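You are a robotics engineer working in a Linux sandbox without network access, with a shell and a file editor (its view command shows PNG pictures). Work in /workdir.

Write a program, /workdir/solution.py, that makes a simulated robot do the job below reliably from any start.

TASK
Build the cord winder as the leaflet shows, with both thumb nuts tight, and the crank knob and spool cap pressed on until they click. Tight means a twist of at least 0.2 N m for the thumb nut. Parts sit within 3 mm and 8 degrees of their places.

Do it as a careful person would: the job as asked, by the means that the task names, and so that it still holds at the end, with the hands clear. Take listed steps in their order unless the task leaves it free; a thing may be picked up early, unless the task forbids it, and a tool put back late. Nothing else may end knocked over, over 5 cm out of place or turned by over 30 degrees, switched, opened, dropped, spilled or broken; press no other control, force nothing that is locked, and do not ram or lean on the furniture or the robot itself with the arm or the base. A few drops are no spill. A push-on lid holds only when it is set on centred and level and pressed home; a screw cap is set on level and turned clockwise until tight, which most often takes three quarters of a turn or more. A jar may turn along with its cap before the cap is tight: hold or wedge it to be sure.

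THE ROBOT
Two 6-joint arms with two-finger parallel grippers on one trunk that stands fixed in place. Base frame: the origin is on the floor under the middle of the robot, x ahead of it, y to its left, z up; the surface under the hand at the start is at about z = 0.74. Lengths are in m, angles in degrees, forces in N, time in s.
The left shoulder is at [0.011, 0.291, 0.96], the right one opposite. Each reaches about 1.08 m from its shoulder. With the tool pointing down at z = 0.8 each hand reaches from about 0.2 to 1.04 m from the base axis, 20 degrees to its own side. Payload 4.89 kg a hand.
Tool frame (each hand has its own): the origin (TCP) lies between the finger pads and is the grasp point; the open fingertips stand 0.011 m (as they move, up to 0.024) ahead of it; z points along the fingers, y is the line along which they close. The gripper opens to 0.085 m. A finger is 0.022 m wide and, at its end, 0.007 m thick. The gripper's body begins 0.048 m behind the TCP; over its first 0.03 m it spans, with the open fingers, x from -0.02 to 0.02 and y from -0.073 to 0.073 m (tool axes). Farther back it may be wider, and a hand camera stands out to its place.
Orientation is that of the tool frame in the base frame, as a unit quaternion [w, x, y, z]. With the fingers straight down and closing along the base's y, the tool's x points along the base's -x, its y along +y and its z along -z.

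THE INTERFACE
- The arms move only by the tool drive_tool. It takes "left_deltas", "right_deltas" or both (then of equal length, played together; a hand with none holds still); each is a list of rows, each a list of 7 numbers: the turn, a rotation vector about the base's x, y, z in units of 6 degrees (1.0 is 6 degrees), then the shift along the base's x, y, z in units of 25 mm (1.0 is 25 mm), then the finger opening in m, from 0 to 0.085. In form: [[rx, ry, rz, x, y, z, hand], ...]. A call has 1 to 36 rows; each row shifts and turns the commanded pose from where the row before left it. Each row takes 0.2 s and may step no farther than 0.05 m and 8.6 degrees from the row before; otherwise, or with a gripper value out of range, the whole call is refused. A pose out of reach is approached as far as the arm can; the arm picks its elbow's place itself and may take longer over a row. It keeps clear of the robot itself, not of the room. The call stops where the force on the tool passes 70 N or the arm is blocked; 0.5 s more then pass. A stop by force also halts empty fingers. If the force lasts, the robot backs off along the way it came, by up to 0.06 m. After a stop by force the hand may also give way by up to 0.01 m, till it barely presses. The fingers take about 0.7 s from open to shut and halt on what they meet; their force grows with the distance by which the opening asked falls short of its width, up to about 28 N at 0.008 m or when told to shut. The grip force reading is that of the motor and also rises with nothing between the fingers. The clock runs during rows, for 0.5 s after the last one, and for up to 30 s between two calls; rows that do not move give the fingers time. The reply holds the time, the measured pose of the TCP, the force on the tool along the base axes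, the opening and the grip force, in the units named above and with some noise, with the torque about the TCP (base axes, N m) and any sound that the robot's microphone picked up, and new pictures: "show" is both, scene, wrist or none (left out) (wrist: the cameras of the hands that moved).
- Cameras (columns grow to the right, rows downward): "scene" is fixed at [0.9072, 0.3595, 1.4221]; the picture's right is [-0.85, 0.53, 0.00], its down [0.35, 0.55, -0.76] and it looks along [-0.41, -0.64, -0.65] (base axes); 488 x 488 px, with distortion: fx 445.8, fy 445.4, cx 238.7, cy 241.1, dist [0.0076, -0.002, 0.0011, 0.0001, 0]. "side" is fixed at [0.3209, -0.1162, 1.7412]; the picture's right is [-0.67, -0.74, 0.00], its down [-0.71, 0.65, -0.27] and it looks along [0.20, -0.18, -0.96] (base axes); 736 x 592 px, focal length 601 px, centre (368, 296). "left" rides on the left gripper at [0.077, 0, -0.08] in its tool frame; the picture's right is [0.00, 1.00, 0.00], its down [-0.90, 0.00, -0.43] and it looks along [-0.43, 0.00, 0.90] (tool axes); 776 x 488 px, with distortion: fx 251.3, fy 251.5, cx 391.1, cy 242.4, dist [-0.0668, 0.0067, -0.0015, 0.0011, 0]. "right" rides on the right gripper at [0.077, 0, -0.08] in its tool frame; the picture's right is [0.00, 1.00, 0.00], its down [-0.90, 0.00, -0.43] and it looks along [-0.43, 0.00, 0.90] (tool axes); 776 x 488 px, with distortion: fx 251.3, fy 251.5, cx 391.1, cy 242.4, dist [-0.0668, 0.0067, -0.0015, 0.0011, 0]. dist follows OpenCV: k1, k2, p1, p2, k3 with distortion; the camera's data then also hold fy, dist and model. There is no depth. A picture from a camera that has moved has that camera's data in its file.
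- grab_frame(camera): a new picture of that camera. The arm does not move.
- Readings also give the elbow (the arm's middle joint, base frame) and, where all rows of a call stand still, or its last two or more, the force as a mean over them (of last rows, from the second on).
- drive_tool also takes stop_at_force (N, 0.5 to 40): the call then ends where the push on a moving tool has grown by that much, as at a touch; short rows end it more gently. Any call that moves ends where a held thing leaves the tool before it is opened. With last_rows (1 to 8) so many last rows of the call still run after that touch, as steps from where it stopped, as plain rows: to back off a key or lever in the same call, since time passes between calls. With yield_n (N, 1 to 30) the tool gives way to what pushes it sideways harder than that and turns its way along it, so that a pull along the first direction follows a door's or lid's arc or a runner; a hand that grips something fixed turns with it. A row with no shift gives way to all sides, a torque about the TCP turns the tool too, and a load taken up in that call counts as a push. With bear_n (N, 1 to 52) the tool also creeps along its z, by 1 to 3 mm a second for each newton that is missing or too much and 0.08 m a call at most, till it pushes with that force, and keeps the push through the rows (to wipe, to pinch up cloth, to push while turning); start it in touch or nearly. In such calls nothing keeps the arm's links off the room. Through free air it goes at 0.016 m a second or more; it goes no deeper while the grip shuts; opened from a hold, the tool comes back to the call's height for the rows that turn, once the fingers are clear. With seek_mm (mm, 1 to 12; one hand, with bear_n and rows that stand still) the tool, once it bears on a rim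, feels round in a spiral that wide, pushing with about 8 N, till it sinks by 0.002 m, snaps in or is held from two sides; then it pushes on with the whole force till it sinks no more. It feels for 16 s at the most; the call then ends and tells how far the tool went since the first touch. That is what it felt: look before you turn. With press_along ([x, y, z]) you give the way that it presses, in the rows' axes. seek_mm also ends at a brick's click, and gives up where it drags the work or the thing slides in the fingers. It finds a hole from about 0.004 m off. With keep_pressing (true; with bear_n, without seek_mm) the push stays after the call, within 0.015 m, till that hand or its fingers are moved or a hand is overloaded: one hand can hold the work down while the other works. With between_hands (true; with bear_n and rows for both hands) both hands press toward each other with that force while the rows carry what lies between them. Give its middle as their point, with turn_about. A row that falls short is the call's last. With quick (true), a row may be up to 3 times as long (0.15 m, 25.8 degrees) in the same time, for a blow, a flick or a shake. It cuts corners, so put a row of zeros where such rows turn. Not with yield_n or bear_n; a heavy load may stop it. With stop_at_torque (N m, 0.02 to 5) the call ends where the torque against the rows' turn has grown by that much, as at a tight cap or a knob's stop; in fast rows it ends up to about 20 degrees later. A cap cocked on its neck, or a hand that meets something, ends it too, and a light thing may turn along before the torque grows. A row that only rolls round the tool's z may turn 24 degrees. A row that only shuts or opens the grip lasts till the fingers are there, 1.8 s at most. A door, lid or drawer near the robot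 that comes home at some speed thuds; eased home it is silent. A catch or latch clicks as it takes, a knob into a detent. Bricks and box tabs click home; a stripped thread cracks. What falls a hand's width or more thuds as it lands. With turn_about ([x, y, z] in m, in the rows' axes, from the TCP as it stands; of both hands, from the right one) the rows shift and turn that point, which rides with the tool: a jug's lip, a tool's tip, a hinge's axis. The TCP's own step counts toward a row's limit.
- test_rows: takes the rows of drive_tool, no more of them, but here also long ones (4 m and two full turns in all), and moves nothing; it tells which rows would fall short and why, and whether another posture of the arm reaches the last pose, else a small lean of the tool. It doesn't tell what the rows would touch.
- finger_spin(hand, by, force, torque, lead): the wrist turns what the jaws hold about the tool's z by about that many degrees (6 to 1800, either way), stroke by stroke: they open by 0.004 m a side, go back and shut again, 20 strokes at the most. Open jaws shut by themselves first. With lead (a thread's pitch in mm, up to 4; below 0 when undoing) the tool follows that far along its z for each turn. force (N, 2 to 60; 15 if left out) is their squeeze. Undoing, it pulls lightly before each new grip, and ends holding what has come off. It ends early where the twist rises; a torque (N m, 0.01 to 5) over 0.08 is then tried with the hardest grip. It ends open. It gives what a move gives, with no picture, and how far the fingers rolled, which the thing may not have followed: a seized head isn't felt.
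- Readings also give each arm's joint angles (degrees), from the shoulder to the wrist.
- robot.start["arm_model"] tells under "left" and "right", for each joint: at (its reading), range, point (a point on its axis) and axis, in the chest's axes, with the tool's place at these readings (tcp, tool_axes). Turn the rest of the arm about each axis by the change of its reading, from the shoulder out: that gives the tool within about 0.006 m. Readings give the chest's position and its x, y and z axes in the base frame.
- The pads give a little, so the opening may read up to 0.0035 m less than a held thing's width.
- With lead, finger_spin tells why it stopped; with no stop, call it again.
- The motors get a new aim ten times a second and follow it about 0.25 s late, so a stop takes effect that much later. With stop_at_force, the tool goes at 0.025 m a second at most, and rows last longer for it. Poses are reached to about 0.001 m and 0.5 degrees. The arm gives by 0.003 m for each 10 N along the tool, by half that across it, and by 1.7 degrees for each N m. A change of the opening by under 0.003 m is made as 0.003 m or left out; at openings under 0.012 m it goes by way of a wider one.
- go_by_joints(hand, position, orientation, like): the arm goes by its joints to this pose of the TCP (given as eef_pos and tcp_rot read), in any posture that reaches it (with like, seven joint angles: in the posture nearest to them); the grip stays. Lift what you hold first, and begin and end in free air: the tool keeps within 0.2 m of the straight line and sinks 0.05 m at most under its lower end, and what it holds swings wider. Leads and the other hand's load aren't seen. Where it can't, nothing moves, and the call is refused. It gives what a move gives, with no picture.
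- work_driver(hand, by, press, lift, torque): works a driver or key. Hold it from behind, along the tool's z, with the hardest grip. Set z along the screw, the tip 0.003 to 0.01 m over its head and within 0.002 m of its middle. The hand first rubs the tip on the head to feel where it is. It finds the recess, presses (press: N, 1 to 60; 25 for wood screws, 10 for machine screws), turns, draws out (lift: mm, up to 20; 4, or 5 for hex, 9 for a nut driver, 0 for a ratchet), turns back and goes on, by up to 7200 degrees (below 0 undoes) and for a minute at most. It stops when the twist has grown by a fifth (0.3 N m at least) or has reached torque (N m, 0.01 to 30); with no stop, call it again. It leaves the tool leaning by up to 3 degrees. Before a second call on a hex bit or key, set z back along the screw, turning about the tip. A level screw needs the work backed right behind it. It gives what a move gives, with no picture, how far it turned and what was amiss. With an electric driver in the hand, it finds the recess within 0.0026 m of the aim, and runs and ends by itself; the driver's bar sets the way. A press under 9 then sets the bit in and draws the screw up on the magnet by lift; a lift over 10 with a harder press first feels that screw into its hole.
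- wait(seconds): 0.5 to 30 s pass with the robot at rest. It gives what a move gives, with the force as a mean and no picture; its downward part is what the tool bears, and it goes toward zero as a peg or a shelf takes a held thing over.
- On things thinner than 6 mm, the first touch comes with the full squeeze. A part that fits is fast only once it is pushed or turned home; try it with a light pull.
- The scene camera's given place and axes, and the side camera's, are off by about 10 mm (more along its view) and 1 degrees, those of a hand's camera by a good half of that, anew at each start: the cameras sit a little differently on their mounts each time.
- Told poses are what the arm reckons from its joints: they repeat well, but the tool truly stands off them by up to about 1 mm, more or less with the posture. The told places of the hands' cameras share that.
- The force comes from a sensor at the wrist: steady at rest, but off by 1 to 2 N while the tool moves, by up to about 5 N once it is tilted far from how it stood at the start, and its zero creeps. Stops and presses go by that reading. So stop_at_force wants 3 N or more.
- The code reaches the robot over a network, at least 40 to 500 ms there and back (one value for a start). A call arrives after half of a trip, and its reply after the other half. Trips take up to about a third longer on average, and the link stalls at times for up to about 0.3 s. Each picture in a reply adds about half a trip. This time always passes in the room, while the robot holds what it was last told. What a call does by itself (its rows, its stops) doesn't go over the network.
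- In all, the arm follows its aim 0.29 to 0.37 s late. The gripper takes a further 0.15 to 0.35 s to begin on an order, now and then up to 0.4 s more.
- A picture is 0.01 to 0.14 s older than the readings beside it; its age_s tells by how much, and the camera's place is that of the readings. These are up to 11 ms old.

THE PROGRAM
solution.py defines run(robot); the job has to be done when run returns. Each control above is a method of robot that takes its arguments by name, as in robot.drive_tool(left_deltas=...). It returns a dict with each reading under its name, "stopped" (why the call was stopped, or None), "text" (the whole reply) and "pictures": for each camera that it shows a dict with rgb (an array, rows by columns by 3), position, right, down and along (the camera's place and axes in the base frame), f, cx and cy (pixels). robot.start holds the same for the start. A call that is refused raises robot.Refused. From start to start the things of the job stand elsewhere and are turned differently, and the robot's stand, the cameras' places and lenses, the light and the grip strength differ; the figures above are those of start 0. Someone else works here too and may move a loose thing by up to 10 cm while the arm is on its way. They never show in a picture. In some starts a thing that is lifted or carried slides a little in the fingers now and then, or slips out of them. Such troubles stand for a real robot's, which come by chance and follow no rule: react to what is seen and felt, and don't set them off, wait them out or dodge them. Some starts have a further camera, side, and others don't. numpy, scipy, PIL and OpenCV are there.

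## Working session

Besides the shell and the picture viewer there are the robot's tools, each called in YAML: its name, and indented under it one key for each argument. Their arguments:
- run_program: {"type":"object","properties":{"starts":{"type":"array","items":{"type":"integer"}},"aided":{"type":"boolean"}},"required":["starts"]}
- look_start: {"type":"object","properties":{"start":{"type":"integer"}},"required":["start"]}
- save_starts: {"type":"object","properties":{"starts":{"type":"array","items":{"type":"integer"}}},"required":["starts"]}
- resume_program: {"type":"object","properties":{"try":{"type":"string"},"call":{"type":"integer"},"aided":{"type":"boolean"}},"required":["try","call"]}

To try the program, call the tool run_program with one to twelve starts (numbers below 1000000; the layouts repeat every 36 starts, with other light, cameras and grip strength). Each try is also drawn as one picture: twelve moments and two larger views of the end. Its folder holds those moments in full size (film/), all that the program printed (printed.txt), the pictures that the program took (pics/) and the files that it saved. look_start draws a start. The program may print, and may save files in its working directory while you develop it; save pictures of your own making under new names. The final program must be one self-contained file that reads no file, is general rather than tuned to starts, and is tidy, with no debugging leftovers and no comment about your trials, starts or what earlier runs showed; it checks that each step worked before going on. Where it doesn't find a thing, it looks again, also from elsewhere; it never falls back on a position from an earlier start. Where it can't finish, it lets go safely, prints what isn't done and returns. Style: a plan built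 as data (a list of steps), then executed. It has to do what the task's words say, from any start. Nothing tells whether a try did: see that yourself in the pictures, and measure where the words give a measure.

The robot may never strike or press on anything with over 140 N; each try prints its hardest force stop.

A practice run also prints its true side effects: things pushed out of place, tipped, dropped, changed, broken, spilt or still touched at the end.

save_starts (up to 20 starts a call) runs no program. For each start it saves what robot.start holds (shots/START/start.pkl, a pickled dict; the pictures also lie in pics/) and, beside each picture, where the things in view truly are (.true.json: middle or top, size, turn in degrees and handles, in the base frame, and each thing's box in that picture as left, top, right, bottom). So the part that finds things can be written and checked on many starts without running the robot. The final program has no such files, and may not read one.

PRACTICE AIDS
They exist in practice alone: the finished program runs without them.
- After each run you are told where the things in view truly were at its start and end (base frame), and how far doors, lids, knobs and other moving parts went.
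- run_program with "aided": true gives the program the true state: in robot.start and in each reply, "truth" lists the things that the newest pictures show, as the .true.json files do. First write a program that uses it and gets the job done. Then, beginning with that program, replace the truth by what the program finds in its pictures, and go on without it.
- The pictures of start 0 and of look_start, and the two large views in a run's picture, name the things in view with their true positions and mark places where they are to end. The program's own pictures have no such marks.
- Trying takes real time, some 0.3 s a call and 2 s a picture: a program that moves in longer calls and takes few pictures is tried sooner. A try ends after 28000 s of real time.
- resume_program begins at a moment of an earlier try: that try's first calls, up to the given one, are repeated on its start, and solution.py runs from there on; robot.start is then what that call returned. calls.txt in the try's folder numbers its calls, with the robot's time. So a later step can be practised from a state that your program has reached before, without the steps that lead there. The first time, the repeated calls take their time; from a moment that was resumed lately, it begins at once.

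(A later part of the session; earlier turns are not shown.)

View /tmp/a.png

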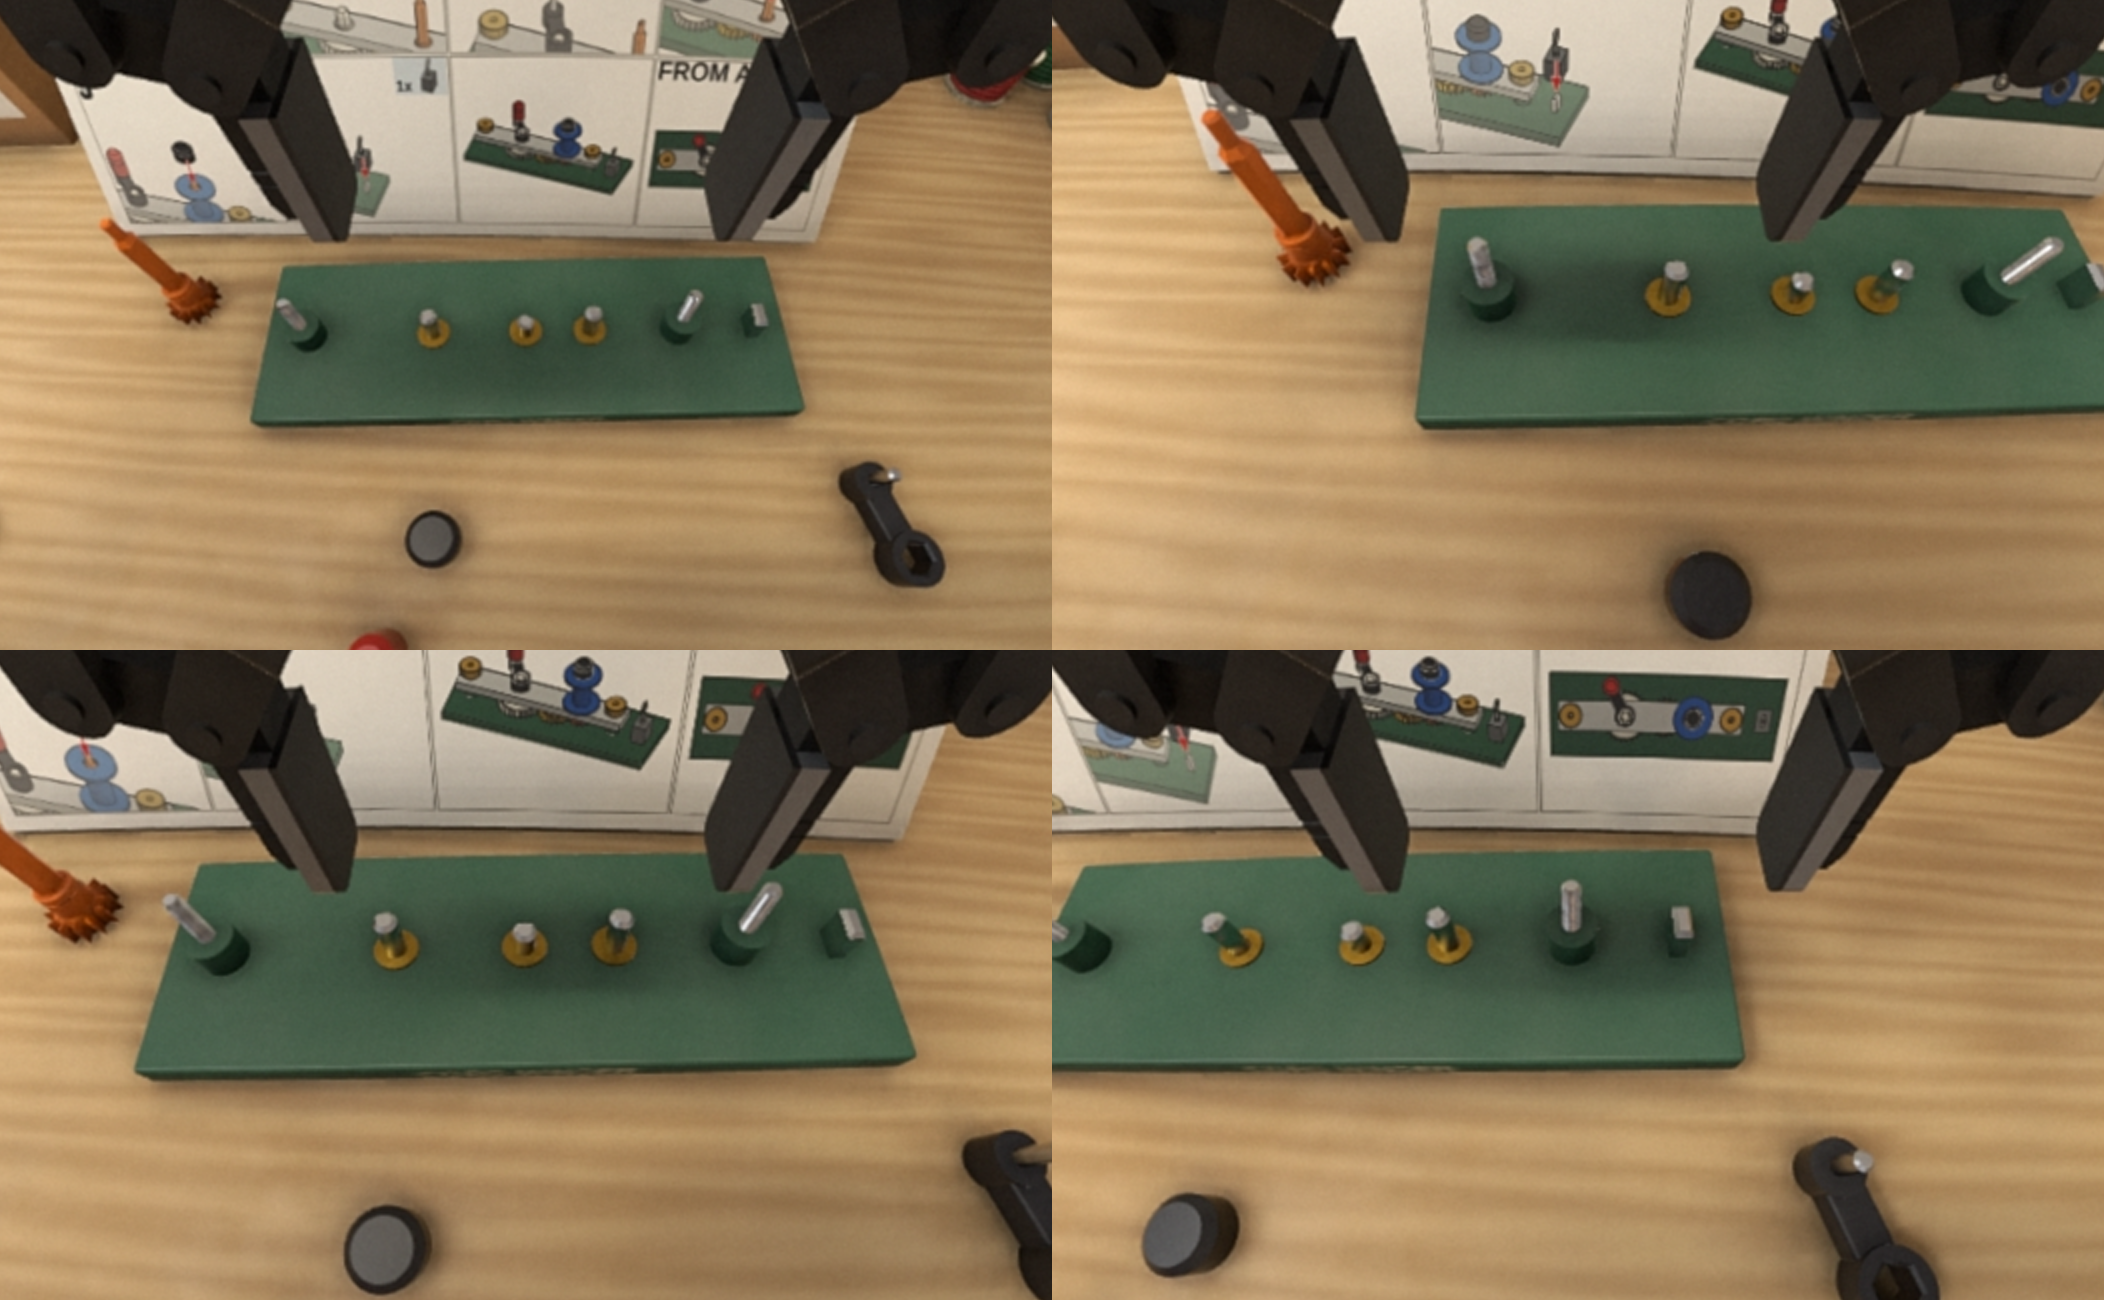

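View /tmp/b.png

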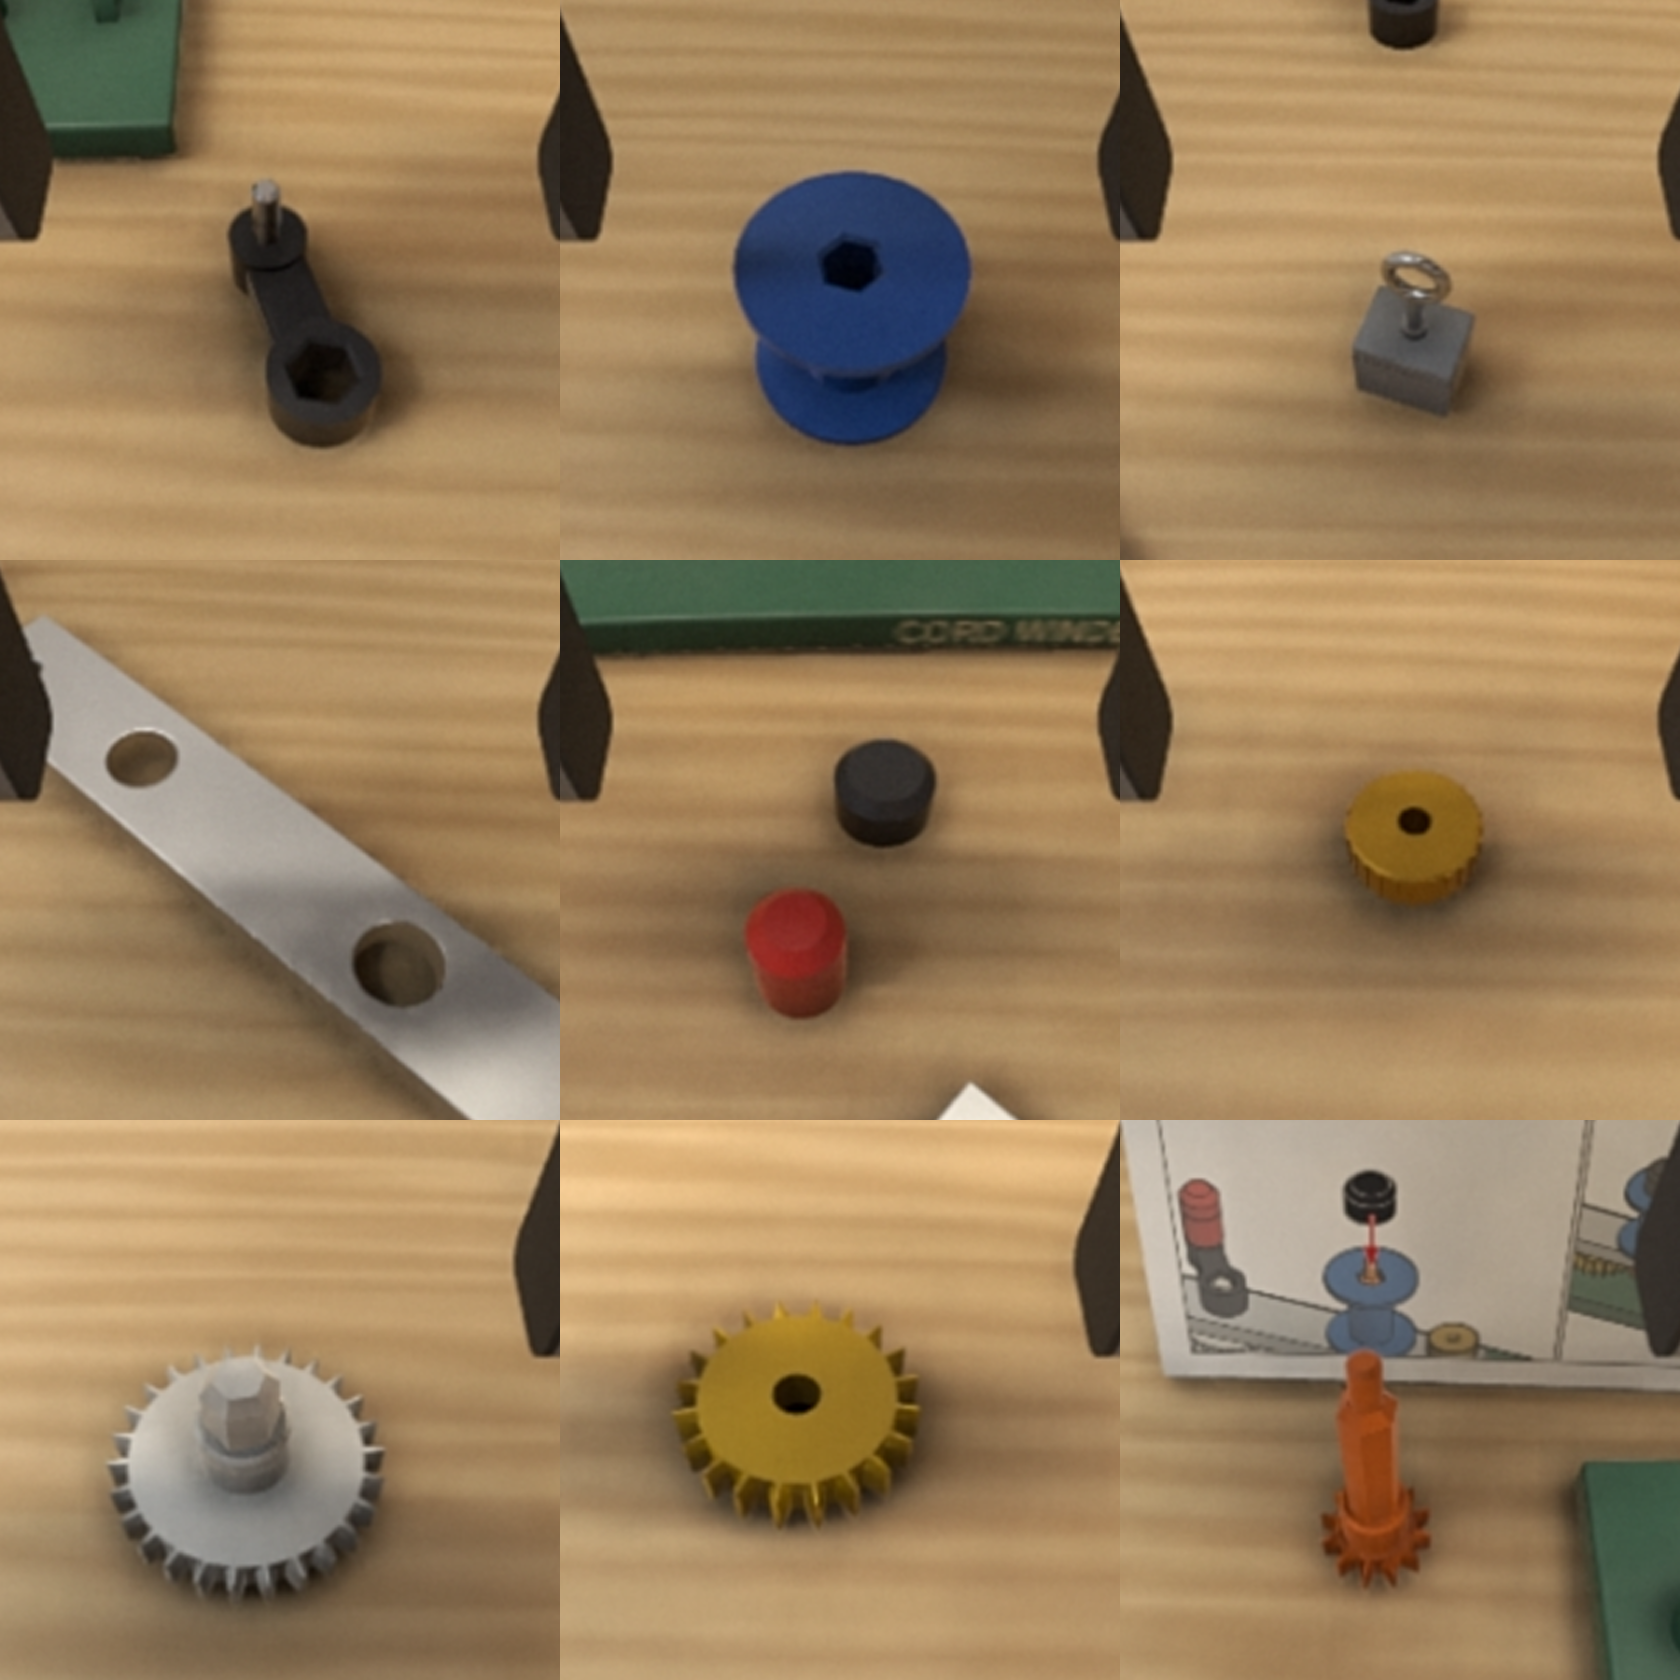

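```bash
cd /workdir
cat > dev/reach.py <<'E'
import json,glob,pickle,numpy as np
for s in range(36):
    T={}
    for f in sorted(glob.glob(f'shots/{s}/pics/*.true.json')):
        for t in json.load(open(f))['things']:
            T[(t['name'],tuple(t['centre']))]=t
    out=[]
    for k,t in sorted(T.items()):
        if 'plunger' in k[0] or 'leaf' in k[0]: continue
        c=np.array(t['centre'][:2]); dr=np.hypot(*(c-[.06,-.42])); dl=np.hypot(*(c-[.06,.42]))
        if k[0]=='winder base':
            u=np.array([np.cos(np.radians(t['yaw'])),np.sin(np.radians(t['yaw']))])
            b=' '.join('R%.2f/L%.2f'%(np.hypot(*(c+a*u-[.06,-.42])),np.hypot(*(c+a*u-[.06,.42]))) for a in (-.112,.116))
        elif dr>0.89: out.append('%s R%.2f/L%.2f'%(k[0].split()[0],dr,dl))
    print(s,b,'|','; '.join(out))
E
python3 dev/reach.py
cat > dev/explore2.py <<'E'
import numpy as np, cv2, pickle, time
from scipy.spatial.transform import Rotation as Rot
def R_of(q): return Rot.from_quat([q[1],q[2],q[3],q[0]]).as_matrix()
def down(yaw=0,pitch=0):
    return Rot.from_euler('z',yaw,degrees=True).as_matrix()@Rot.from_euler('y',-pitch,degrees=True).as_matrix()@np.diag([-1.,1,-1])
def run(robot):
    S={'r':robot.start}; log=[]
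    def move(h,p,R,w=0.085,step=0.04,tail=2,say=False,**k):
        r=S['r']; p0=np.array(r[h+'_eef_pos']); R0=R_of(r[h+'_tcp_rot'])
        d=np.array(p)-p0; rv=Rot.from_matrix(R@R0.T).as_rotvec(degrees=True)
        n=int(max(1,np.ceil(np.linalg.norm(d)/step),np.ceil(np.linalg.norm(rv)/8)))
        rows=[list(rv/n/6)+list(d/n/0.025)+[w]]*n+[[0]*6+[w]]*tail
        S['r']=r=robot.drive_tool(**{h+'_deltas':rows},**k)
        if say: print(np.round((np.array(r[h+'_eef_pos'])-p)*1000,1),np.round(Rot.from_matrix(R_of(r[h+'_tcp_rot'])@R.T).as_rotvec(degrees=True),2),r[h+'_force'],r['stopped'],r['clock'])
        if r['pictures']: log.append((S.get('tag'),r))
        return r
    def campose(c,R): return np.array(c)-R@np.array([0.077,0,-0.08])
    R=down(); p=np.array([0.7,-0.35,0.88])
    move('left',[0.5,0.4,1.0],R)
    print('repeat');  [move('right',p,R,say=True) for i in range(4)]
    print('zero rows')
    for i in range(3):
        S['r']=r=robot.drive_tool(right_deltas=[[0]*6+[0.085]]*2); print(np.round((np.array(r['right_eef_pos'])-p)*1000,1))
    print('small moves'); [move('right',p+[0,0,-0.005*i],R,step=0.002,say=True) for i in range(1,6)]
    print('tail0'); [move('right',p+[0,0,0.02*(i%2)],R,step=0.01,tail=0,say=True) for i in range(1,4)]
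    print(robot.test_rows(right_deltas=[[0,0,0,16,0,0,0.085]]))
    move('right',p+[0,0,0.03],R)
    S['tag']='base'
    for yaw,pitch,c in [(0,0,(0.784,-0.3,0.86)),(80,0,(0.784,-0.3,0.85)),(-80,0,(0.784,-0.3,0.85)),(-40,0,(0.76,-0.33,0.93)),(40,-20,(0.76,-0.28,0.90)),(0,-25,(0.70,-0.3,0.86))]:
        move('right',c,down(yaw,pitch),show='wrist')
    move('right',(0.70,-0.3,0.90),down())
    for y in (-0.2,-0.3,-0.4):
        R=down(0,35); move('right',campose((0.66,y,0.85),R)+[0,0,0.03],R,show='wrist')
    for n,(x,y,z) in dict(crank=(0.689,-0.465,0.77),spool=(0.543,-0.602,0.78),guide=(0.541,-0.473,0.792),bridge=(0.53,-0.341,0.77),knob=(0.66,-0.25,0.77),nut=(0.583,-0.121,0.755),large=(0.496,-0.023,0.776),idler=(0.676,-0.016,0.755),spindle=(0.81,-0.112,0.815)).items():
        S['tag']=n
        move('right',np.r_[S['r']['right_eef_pos'][:2],0.88],down(0,0))
        move('right',[x,y,0.88],down())
        for yaw,pitch,dz in [(0,0,0.02),(70,0,0.02),(-30,40,0.03)]:
            move('right',[x,y,z+dz],down(yaw,pitch),show='wrist')
    move('right',[0.7,-0.3,0.9],down())
    S['tag']='finger'
    for w in (0.07,0.056,0.044,0.032,0.026,0.019,0.012,0.0):
        r=move('right',[0.7,-0.3,0.9],down(),w=w,tail=6,show='wrist'); print(w,r['right_width'],r['right_grip_force'])
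    pickle.dump(log,open('log.pkl','wb'))
E
cp dev/explore2.py solution.py
```

```text
0 R0.76/L0.94 R0.73/L1.11 | 
1 R0.76/L1.08 R0.80/L0.92 | large R1.04/L1.00
2 R0.96/L0.94 R0.84/L1.01 | idler R1.06/L0.96; spindle R0.91/L0.78; thumb R1.07/L1.05
3 R0.84/L1.01 R0.77/L1.13 | spindle R0.96/L0.87; thumb R0.94/L0.95
4 R0.69/L1.05 R0.83/L0.98 | idler R1.05/L0.93; large R0.90/L0.79
5 R0.82/L0.98 R0.81/L1.15 | crank R0.89/L1.20; thumb R0.96/L0.89
6 R0.81/L0.87 R0.79/L1.05 | spindle R1.02/L0.99
7 R0.77/L0.91 R0.69/L1.04 | idler R0.99/L0.84
8 R0.62/L0.87 R0.63/L1.07 | large R0.92/L0.92
9 R0.61/L0.89 R0.55/L1.04 | 
10 R0.70/L0.82 R0.64/L0.98 | 
11 R0.77/L0.96 R0.67/L1.07 | 
12 R0.70/L0.83 R0.66/L1.00 | 
13 R0.76/L0.85 R0.70/L1.01 | thumb R1.00/L0.87
14 R0.74/L1.04 R0.52/L0.89 | spindle R0.92/L0.84; thumb R0.89/L0.77
15 R0.74/L0.96 R0.71/L1.13 | thumb R0.93/L0.86
16 R0.76/L0.89 R0.71/L1.05 | 
17 R0.73/L1.13 R0.71/L0.93 | idler R0.93/L0.79
18 R0.81/L0.90 R0.75/L1.05 | thumb R0.98/L0.82; thumb R1.04/L0.94
19 R0.82/L0.97 R0.78/L1.13 | idler R0.89/L0.87; thumb R0.91/L1.03; thumb R1.01/L0.97
20 R0.68/L0.85 R0.63/L1.02 | large R0.94/L0.85
21 R0.79/L0.90 R0.73/L1.05 | crank R0.92/L1.27; spindle R1.03/L0.98; thumb R0.95/L0.81
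22 R0.74/L0.88 R0.68/L1.04 | spool R0.91/L1.29; thumb R0.99/L0.93
23 R0.73/L0.90 R0.73/L1.09 | idler R0.92/L0.79; large R0.97/L0.93; thumb R1.00/L0.82
24 R0.78/L1.08 R0.83/L0.93 | crank R0.92/L1.32; large R0.96/L0.85; spool R0.91/L1.27; thumb R1.05/L0.93
25 R0.85/L0.97 R0.80/L1.11 | idler R0.97/L0.91; large R1.04/L1.06; spool R0.89/L1.11; thumb R1.08/L0.95
26 R0.49/L0.73 R0.38/L0.90 | 
27 R0.63/L1.07 R0.67/L0.90 | 
28 R0.56/L0.88 R0.78/L1.00 | idler R0.96/L0.95; large R0.91/L0.98; thumb R0.92/L0.80; thumb R1.03/L1.04
29 R0.74/L1.07 R0.76/L0.89 | idler R0.96/L0.85
30 R0.75/L0.88 R0.69/L1.04 | idler R0.99/L0.92
31 R0.80/L0.89 R0.75/L1.05 | large R0.91/L0.99; thumb R0.90/L0.78; thumb R0.93/L0.96
32 R0.79/L1.01 R0.77/L1.17 | empty R0.96/L1.41; thumb R0.99/L0.94
33 R0.45/L0.68 R0.65/L0.83 | thumb R0.95/L0.86
34 R0.78/L0.92 R0.80/L1.12 | cord R0.91/L1.22; idler R1.00/L0.85; large R0.91/L1.14
35 R0.77/L0.93 R0.72/L1.08 | large R0.93/L0.94
```

run_program:
  starts: [0]
  aided: true

```text
start 0: the program ran to its end; ended at 208 s after 82 calls; force stops 0; side effects: none; picture: runs/004_start0/film.png
truly, at the start (base frame, m): winder base middle [0.784, -0.299, 0.764], turned -89.0 degrees; large gear middle [0.496, -0.023, 0.758], turned -17.0 degrees; idler gear middle [0.676, -0.016, 0.745], turned -44.0 degrees; spindle gear middle [0.81, -0.112, 0.778], turned 169.0 degrees; gear bridge middle [0.53, -0.341, 0.745], turned 47.0 degrees; crank middle [0.689, -0.465, 0.755], turned 19.0 degrees; empty spool middle [0.543, -0.602, 0.76], turned -107.0 degrees; cord guide middle [0.541, -0.473, 0.766], turned -20.0 degrees; thumb nut middle [0.583, -0.121, 0.747], turned 88.0 degrees; thumb nut middle [0.642, 0.078, 0.747], turned -177.0 degrees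; crank knob middle [0.64, -0.239, 0.754], turned 179.0 degrees; spool cap middle [0.685, -0.258, 0.747], turned 8.0 degrees; blue lock plunger middle [0.625, 0.295, 0.756], turned -108.0 degrees; yellow lock plunger middle [0.705, 0.29, 0.756], turned -75.0 degrees; green lock plunger middle [0.605, 0.365, 0.756], turned -84.0 degrees; white lock plunger middle [0.685, 0.365, 0.756], turned -80.0 degrees
truly, at the end (base frame, m): winder base middle [0.784, -0.299, 0.764], turned -89.0 degrees; large gear middle [0.496, -0.023, 0.758], turned -17.0 degrees; idler gear middle [0.676, -0.016, 0.745], turned -44.0 degrees; spindle gear middle [0.81, -0.112, 0.778], turned 169.0 degrees; gear bridge middle [0.53, -0.341, 0.745], turned 47.0 degrees; crank middle [0.689, -0.465, 0.755], turned 19.0 degrees; empty spool middle [0.543, -0.602, 0.76], turned -107.0 degrees; cord guide middle [0.541, -0.473, 0.766], turned -20.0 degrees; thumb nut middle [0.583, -0.121, 0.747], turned 88.0 degrees; thumb nut middle [0.642, 0.078, 0.747], turned -177.0 degrees; crank knob middle [0.64, -0.239, 0.754], turned 179.0 degrees; spool cap middle [0.685, -0.258, 0.747], turned 8.0 degrees; leaflet middle [0.948, -0.263, 0.873], turned -91.0 degrees; green lock plunger middle [0.605, 0.365, 0.756], turned -84.0 degrees; blue lock plunger middle [0.625, 0.295, 0.756], turned -108.0 degrees; nest plate middle [0.578, 0.555, 0.747], turned -92.0 degrees
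5 m and 0.0 degrees; no clear posture reaches the last pose from here)', 'truth': [{'name': 'winder base', 'centre': [0.784, -0.299, 0.764], 'size': [0.27, 0.09, 0.049], 'yaw': -89.0, 'tilt': 0, 'foot_top_z': [0.74, 0.789]}, {'name': 'large gear', 'centre': [0.496, -0.023, 0.758], 'size': [0.056, 0.055, 0.036], 'yaw': -17.0, 'tilt': 0, 'foot_top_z': [0.74, 0.776]}, {'name': 'idler gear', 'centre': [0.676, -0.016, 0.745], 'size': [0.044, 0.044, 0.01], 'yaw': -44.0, 'tilt': 0, 'foot_top_z': [0.74, 0.75]}, {'name': 'spindle gear', 'centre': [0.81, -0.112, 0.778], 'size': [0.028, 0.028, 0.076], 'yaw': 169.0, 'tilt': 0, 'foot_top_z': [0.74, 0.815]}, {'name': 'gear bridge', 'centre': [0.53, -0.341, 0.745], 'size': [0.216, 0.032, 0.01], 'yaw': 47.0, 'tilt': 0, 'foot_top_z': [0.74, 0.75]}, {'name': 'crank', 'centre': [0.689, -0.465, 0.755], 'size': [0.057, 0.024, 0.03], 'yaw': 19.0, 'tilt': 0, 'foot_top_z': [0.74, 0.77]}, {'name': 'empty spool', 'centre': [0.543, -0.602, 0.76], 'size': [0.046, 0.046, 0.04], 'yaw': -107.0, 'tilt': 0, 'foot_top_z': [0.74, 0.78]}, {'name': 'cord guide', 'centre': [0.541, -0.473, 0.766], 'size': [0.018, 0.024, 0.052], 'yaw': -20.0, 'tilt': 0, 'foot_top_z': [0.74, 0.792]}, {'name': 'thumb nut', 'centre': [0.583, -0.121, 0.747], 'size': [0.026, 0.026, 0.015], 'yaw': 88.0, 'tilt': 0, 'foot_top_z': [0.74, 0.755]}, {'name': 'thumb nut', 'centre': [0.642, 0.078, 0.747], 'size': [0.026, 0.026, 0.015], 'yaw': -177.0, 'tilt': 0, 'foot_top_z': [0.74, 0.755]}, {'name': 'crank knob', 'centre': [0.64, -0.239, 0.754], 'size': [0.019, 0.019, 0.028], 'yaw': 179.0, 'tilt': 0, 'foot_top_z': [0.74, 0.768]}, {'name': 'spool cap', 'centre': [0.685, -0.258, 0.747], 'size': [0.024, 0.024, 0.015], 'yaw': 8.0, 'tilt': 0, 'foot_top_z': [0.74, 0.755]}, {'name': 'green lock plunger',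 'centre': [0.605, 0.365, 0.756], 'size': [0.026, 0.02, 0.031], 'yaw': -84.0, 'tilt': 0, 'foot_top_z': [0.74, 0.771]}, {'name': 'leaflet', 'centre': [0.948, -0.263, 0.873], 'size': [0.42, 0.193, 0.265], 'yaw': -91.0, 'tilt': 0, 'foot_top_z': [0.74, 1.005]}, {'name': 'blue lock plunger', 'centre': [0.625, 0.295, 0.756], 'size': [0.026, 0.02, 0.031], 'yaw': -108.0, 'tilt': 0, 'foot_top_z': [0.74, 0.771]}, {'name': 'nest plate', 'centre': [0.578, 0.555, 0.747], 'size': [0.234, 0.047, 0.014], 'yaw': -92.0, 'tilt': 0, 'foot_top_z': [0.74, 0.754]}], 'pictures': {}}
0.07 0.07 0.0
0.056 0.0559 0.1
0.044 0.044 0.0
0.032 0.032 0.1
0.026 0.026 0.1
0.019 0.0192 0.0
0.012 0.0121 0.1
0.0 0.0 21.2
```

```bash
cd /workdir; cat $(ls -d runs/* | tail -1)/printed.txt
```

```text
repeat
[-0.2 -0.3 -0.2] [ 0.11 -0.11 -0.11] [-0.8, -1.0, 0.8] None 6.0
[0.2 0.7 0.7] [-0.23  0.11  0.23] [-0.8, 0.2, -0.3] None 7.5
[-0.4 -0.3 -0.4] [-0.23  0.11  0.23] [-1.0, 0.4, -0.5] None 9.0
[ 0.3 -0.8  0.8] [ 0.23 -0.23 -0.34] [-0.9, 0.1, 0.1] None 10.5
zero rows
[ 0.3 -0.8  0.7]
[ 0.3 -0.8  0.7]
[ 0.3 -0.8  0.7]
small moves
[ 0.3  0.7 -0.4] [-0.11  0.    0.11] [-1.0, 0.0, 0.7] None 16.2
[-0.3 -0.5  0.1] [-0.11  0.    0.11] [-0.7, 0.2, 0.0] None 18.2
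[ 0.2  0.4 -0.3] [ 0.23  0.46 -0.46] [-0.9, 0.6, 0.2] None 20.1
[0.4 0.4 0.5] [-0.11  0.    0.11] [-0.7, -0.5, 0.4] None 21.9
[-0.1 -0.2 -0.7] [ 0.46 -0.23  0.11] [-0.6, 0.0, 0.2] None 23.8
tail0
[-0.5  0.  -0.1] [-0.11  0.    0.11] [-0.3, -0.6, -0.7] None 25.7
[ 0.  -0.2  0.6] [-0.11  0.    0.11] [-0.7, 0.5, 0.3] None 27.0
[-0.3 -0.3 -0.9] [-0.11  0.   -0.46] [-0.7, 0.1, -1.1] None 28.2
{'stopped': None, 'text': 'right hand would fall short: row 1 (row 1: joint 3 at its end (1 is at the shoulder); short by 0.135 m and 0.0 degrees; no clear posture reaches the last pose from here)', 'right hand would fall short': 'row 1 (row 1: joint 3 at its end (1 is at the shoulder); short by 0.135 m and 0.0 degrees; no clear posture reaches the last pose from here)', 'truth': [{'name': 'winder base', 'centre': [0.784, -0.299, 0.764], 'size': [0.27, 0.09, 0.049], 'yaw': -89.0, 'tilt': 0, 'foot_top_z': [0.74, 0.789]}, {'name': 'large gear', 'centre': [0.496, -0.023, 0.758], 'size': [0.056, 0.055, 0.036], 'yaw': -17.0, 'tilt': 0, 'foot_top_z': [0.74, 0.776]}, {'name': 'idler gear', 'centre': [0.676, -0.016, 0.745], 'size': [0.044, 0.044, 0.01], 'yaw': -44.0, 'tilt': 0, 'foot_top_z': [0.74, 0.75]}, {'name': 'spindle gear', 'centre': [0.81, -0.112, 0.778], 'size': [0.028, 0.028, 0.076], 'yaw': 169.0, 'tilt': 0, 'foot_top_z': [0.74, 0.815]}, {'name': 'gear bridge', 'centre': [0.53, -0.341, 0.745], 'size': [0.216, 0.032, 0.01], 'yaw': 47.0, 'tilt': 0, 'foot_top_z': [0.74, 0.75]}, {'name': 'crank', 'centre': [0.689, -0.465, 0.755], 'size': [0.057, 0.024, 0.03], 'yaw': 19.0, 'tilt': 0, 'foot_top_z': [0.74, 0.77]}, {'name': 'empty spool', 'centre': [0.543, -0.602, 0.76], 'size': [0.046, 0.046, 0.04], 'yaw': -107.0, 'tilt': 0, 'foot_top_z': [0.74, 0.78]}, {'name': 'cord guide', 'centre': [0.541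, -0.473, 0.766], 'size': [0.018, 0.024, 0.052], 'yaw': -20.0, 'tilt': 0, 'foot_top_z': [0.74, 0.792]}, {'name': 'thumb nut', 'centre': [0.583, -0.121, 0.747], 'size': [0.026, 0.026, 0.015], 'yaw': 88.0, 'tilt': 0, 'foot_top_z': [0.74, 0.755]}, {'name': 'thumb nut', 'centre': [0.642, 0.078, 0.747], 'size': [0.026, 0.026, 0.015], 'yaw': -177.0, 'tilt': 0, 'foot_top_z': [0.74, 0.755]}, {'name': 'crank knob', 'centre': [0.64, -0.239, 0.754], 'size': [0.019, 0.019, 0.028], 'yaw': 179.0, 'tilt': 0, 'foot_top_z': [0.74, 0.768]}, {'name': 'spool cap', 'centre': [0.685, -0.258, 0.747], 'size': [0.024, 0.024, 0.015], 'yaw': 8.0, 'tilt': 0, 'foot_top_z': [0.74, 0.755]}, {'name': 'green lock plunger', 'centre': [0.605, 0.365, 0.756], 'size': [0.026, 0.02, 0.031], 'yaw': -84.0, 'tilt': 0, 'foot_top_z': [0.74, 0.771]}, {'name': 'leaflet', 'centre': [0.948, -0.263, 0.873], 'size': [0.42, 0.193, 0.265], 'yaw': -91.0, 'tilt': 0, 'foot_top_z': [0.74, 1.005]}, {'name': 'blue lock plunger', 'centre': [0.625, 0.295, 0.756], 'size': [0.026, 0.02, 0.031], 'yaw': -108.0, 'tilt': 0, 'foot_top_z': [0.74, 0.771]}, {'name': 'nest plate', 'centre': [0.578, 0.555, 0.747], 'size': [0.234, 0.047, 0.014], 'yaw': -92.0, 'tilt': 0, 'foot_top_z': [0.74, 0.754]}], 'pictures': {}}
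0.07 0.07 0.0
0.056 0.0559 0.1
0.044 0.044 0.0
0.032 0.032 0.1
0.026 0.026 0.1
0.019 0.0192 0.0
0.012 0.0121 0.1
0.0 0.0 21.2
```

```bash
cd /workdir
python3 - <<'E'
import pickle,numpy as np,cv2
from scipy.spatial.transform import Rotation as Rot
log=pickle.load(open('runs/004_start0/log.pkl','rb'))
A=[];B=[]
for tag,r in log:
    p=r['pictures']['right'];q=r['right_tcp_rot']
    R=Rot.from_quat([q[1],q[2],q[3],q[0]]).as_matrix()
    C=np.c_[p['right'],p['down'],p['along']]
    A.append(R.T@C);B.append(R.T@(p['position']-r['right_eef_pos']))
print(np.mean(A,0).round(5),np.mean(B,0).round(5),np.std(B,0))
print([t for t,_ in log])
ims=[r['pictures']['right']['rgb'][:,:,::-1] for t,r in log if t=='finger']
cv2.imwrite('/tmp/a.png',np.vstack([np.hstack([ims[i][200:],ims[i+1][200:]]) for i in (0,2,4,6)]))
ims=[r['pictures']['right']['rgb'][::-1,::-1,::-1] for t,r in log if t=='base']
cv2.imwrite('/tmp/b.png',np.vstack([np.hstack([cv2.resize(ims[i][100:330,150:626],None,fx=2,fy=2,interpolation=cv2.INTER_CUBIC) for i in j]) for j in ((1,2),(6,8))]))
E
```

```text
[[-2.4000e-04 -9.0266e-01 -4.3037e-01]
 [ 1.0000e+00  3.2000e-04 -1.2400e-03]
 [ 1.2500e-03 -4.3038e-01  9.0266e-01]] [ 0.07655  0.00013 -0.08022] [0.0001831 0.0002352 0.0001726]
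['base', 'base', 'base', 'base', 'base', 'base', 'base', 'base', 'base', 'crank', 'crank', 'crank', 'spool', 'spool', 'spool', 'guide', 'guide', 'guide', 'bridge', 'bridge', 'bridge', 'knob', 'knob', 'knob', 'nut', 'nut', 'nut', 'large', 'large', 'large', 'idler', 'idler', 'idler', 'spindle', 'spindle', 'spindle', 'finger', 'finger', 'finger', 'finger', 'finger', 'finger', 'finger', 'finger']
```

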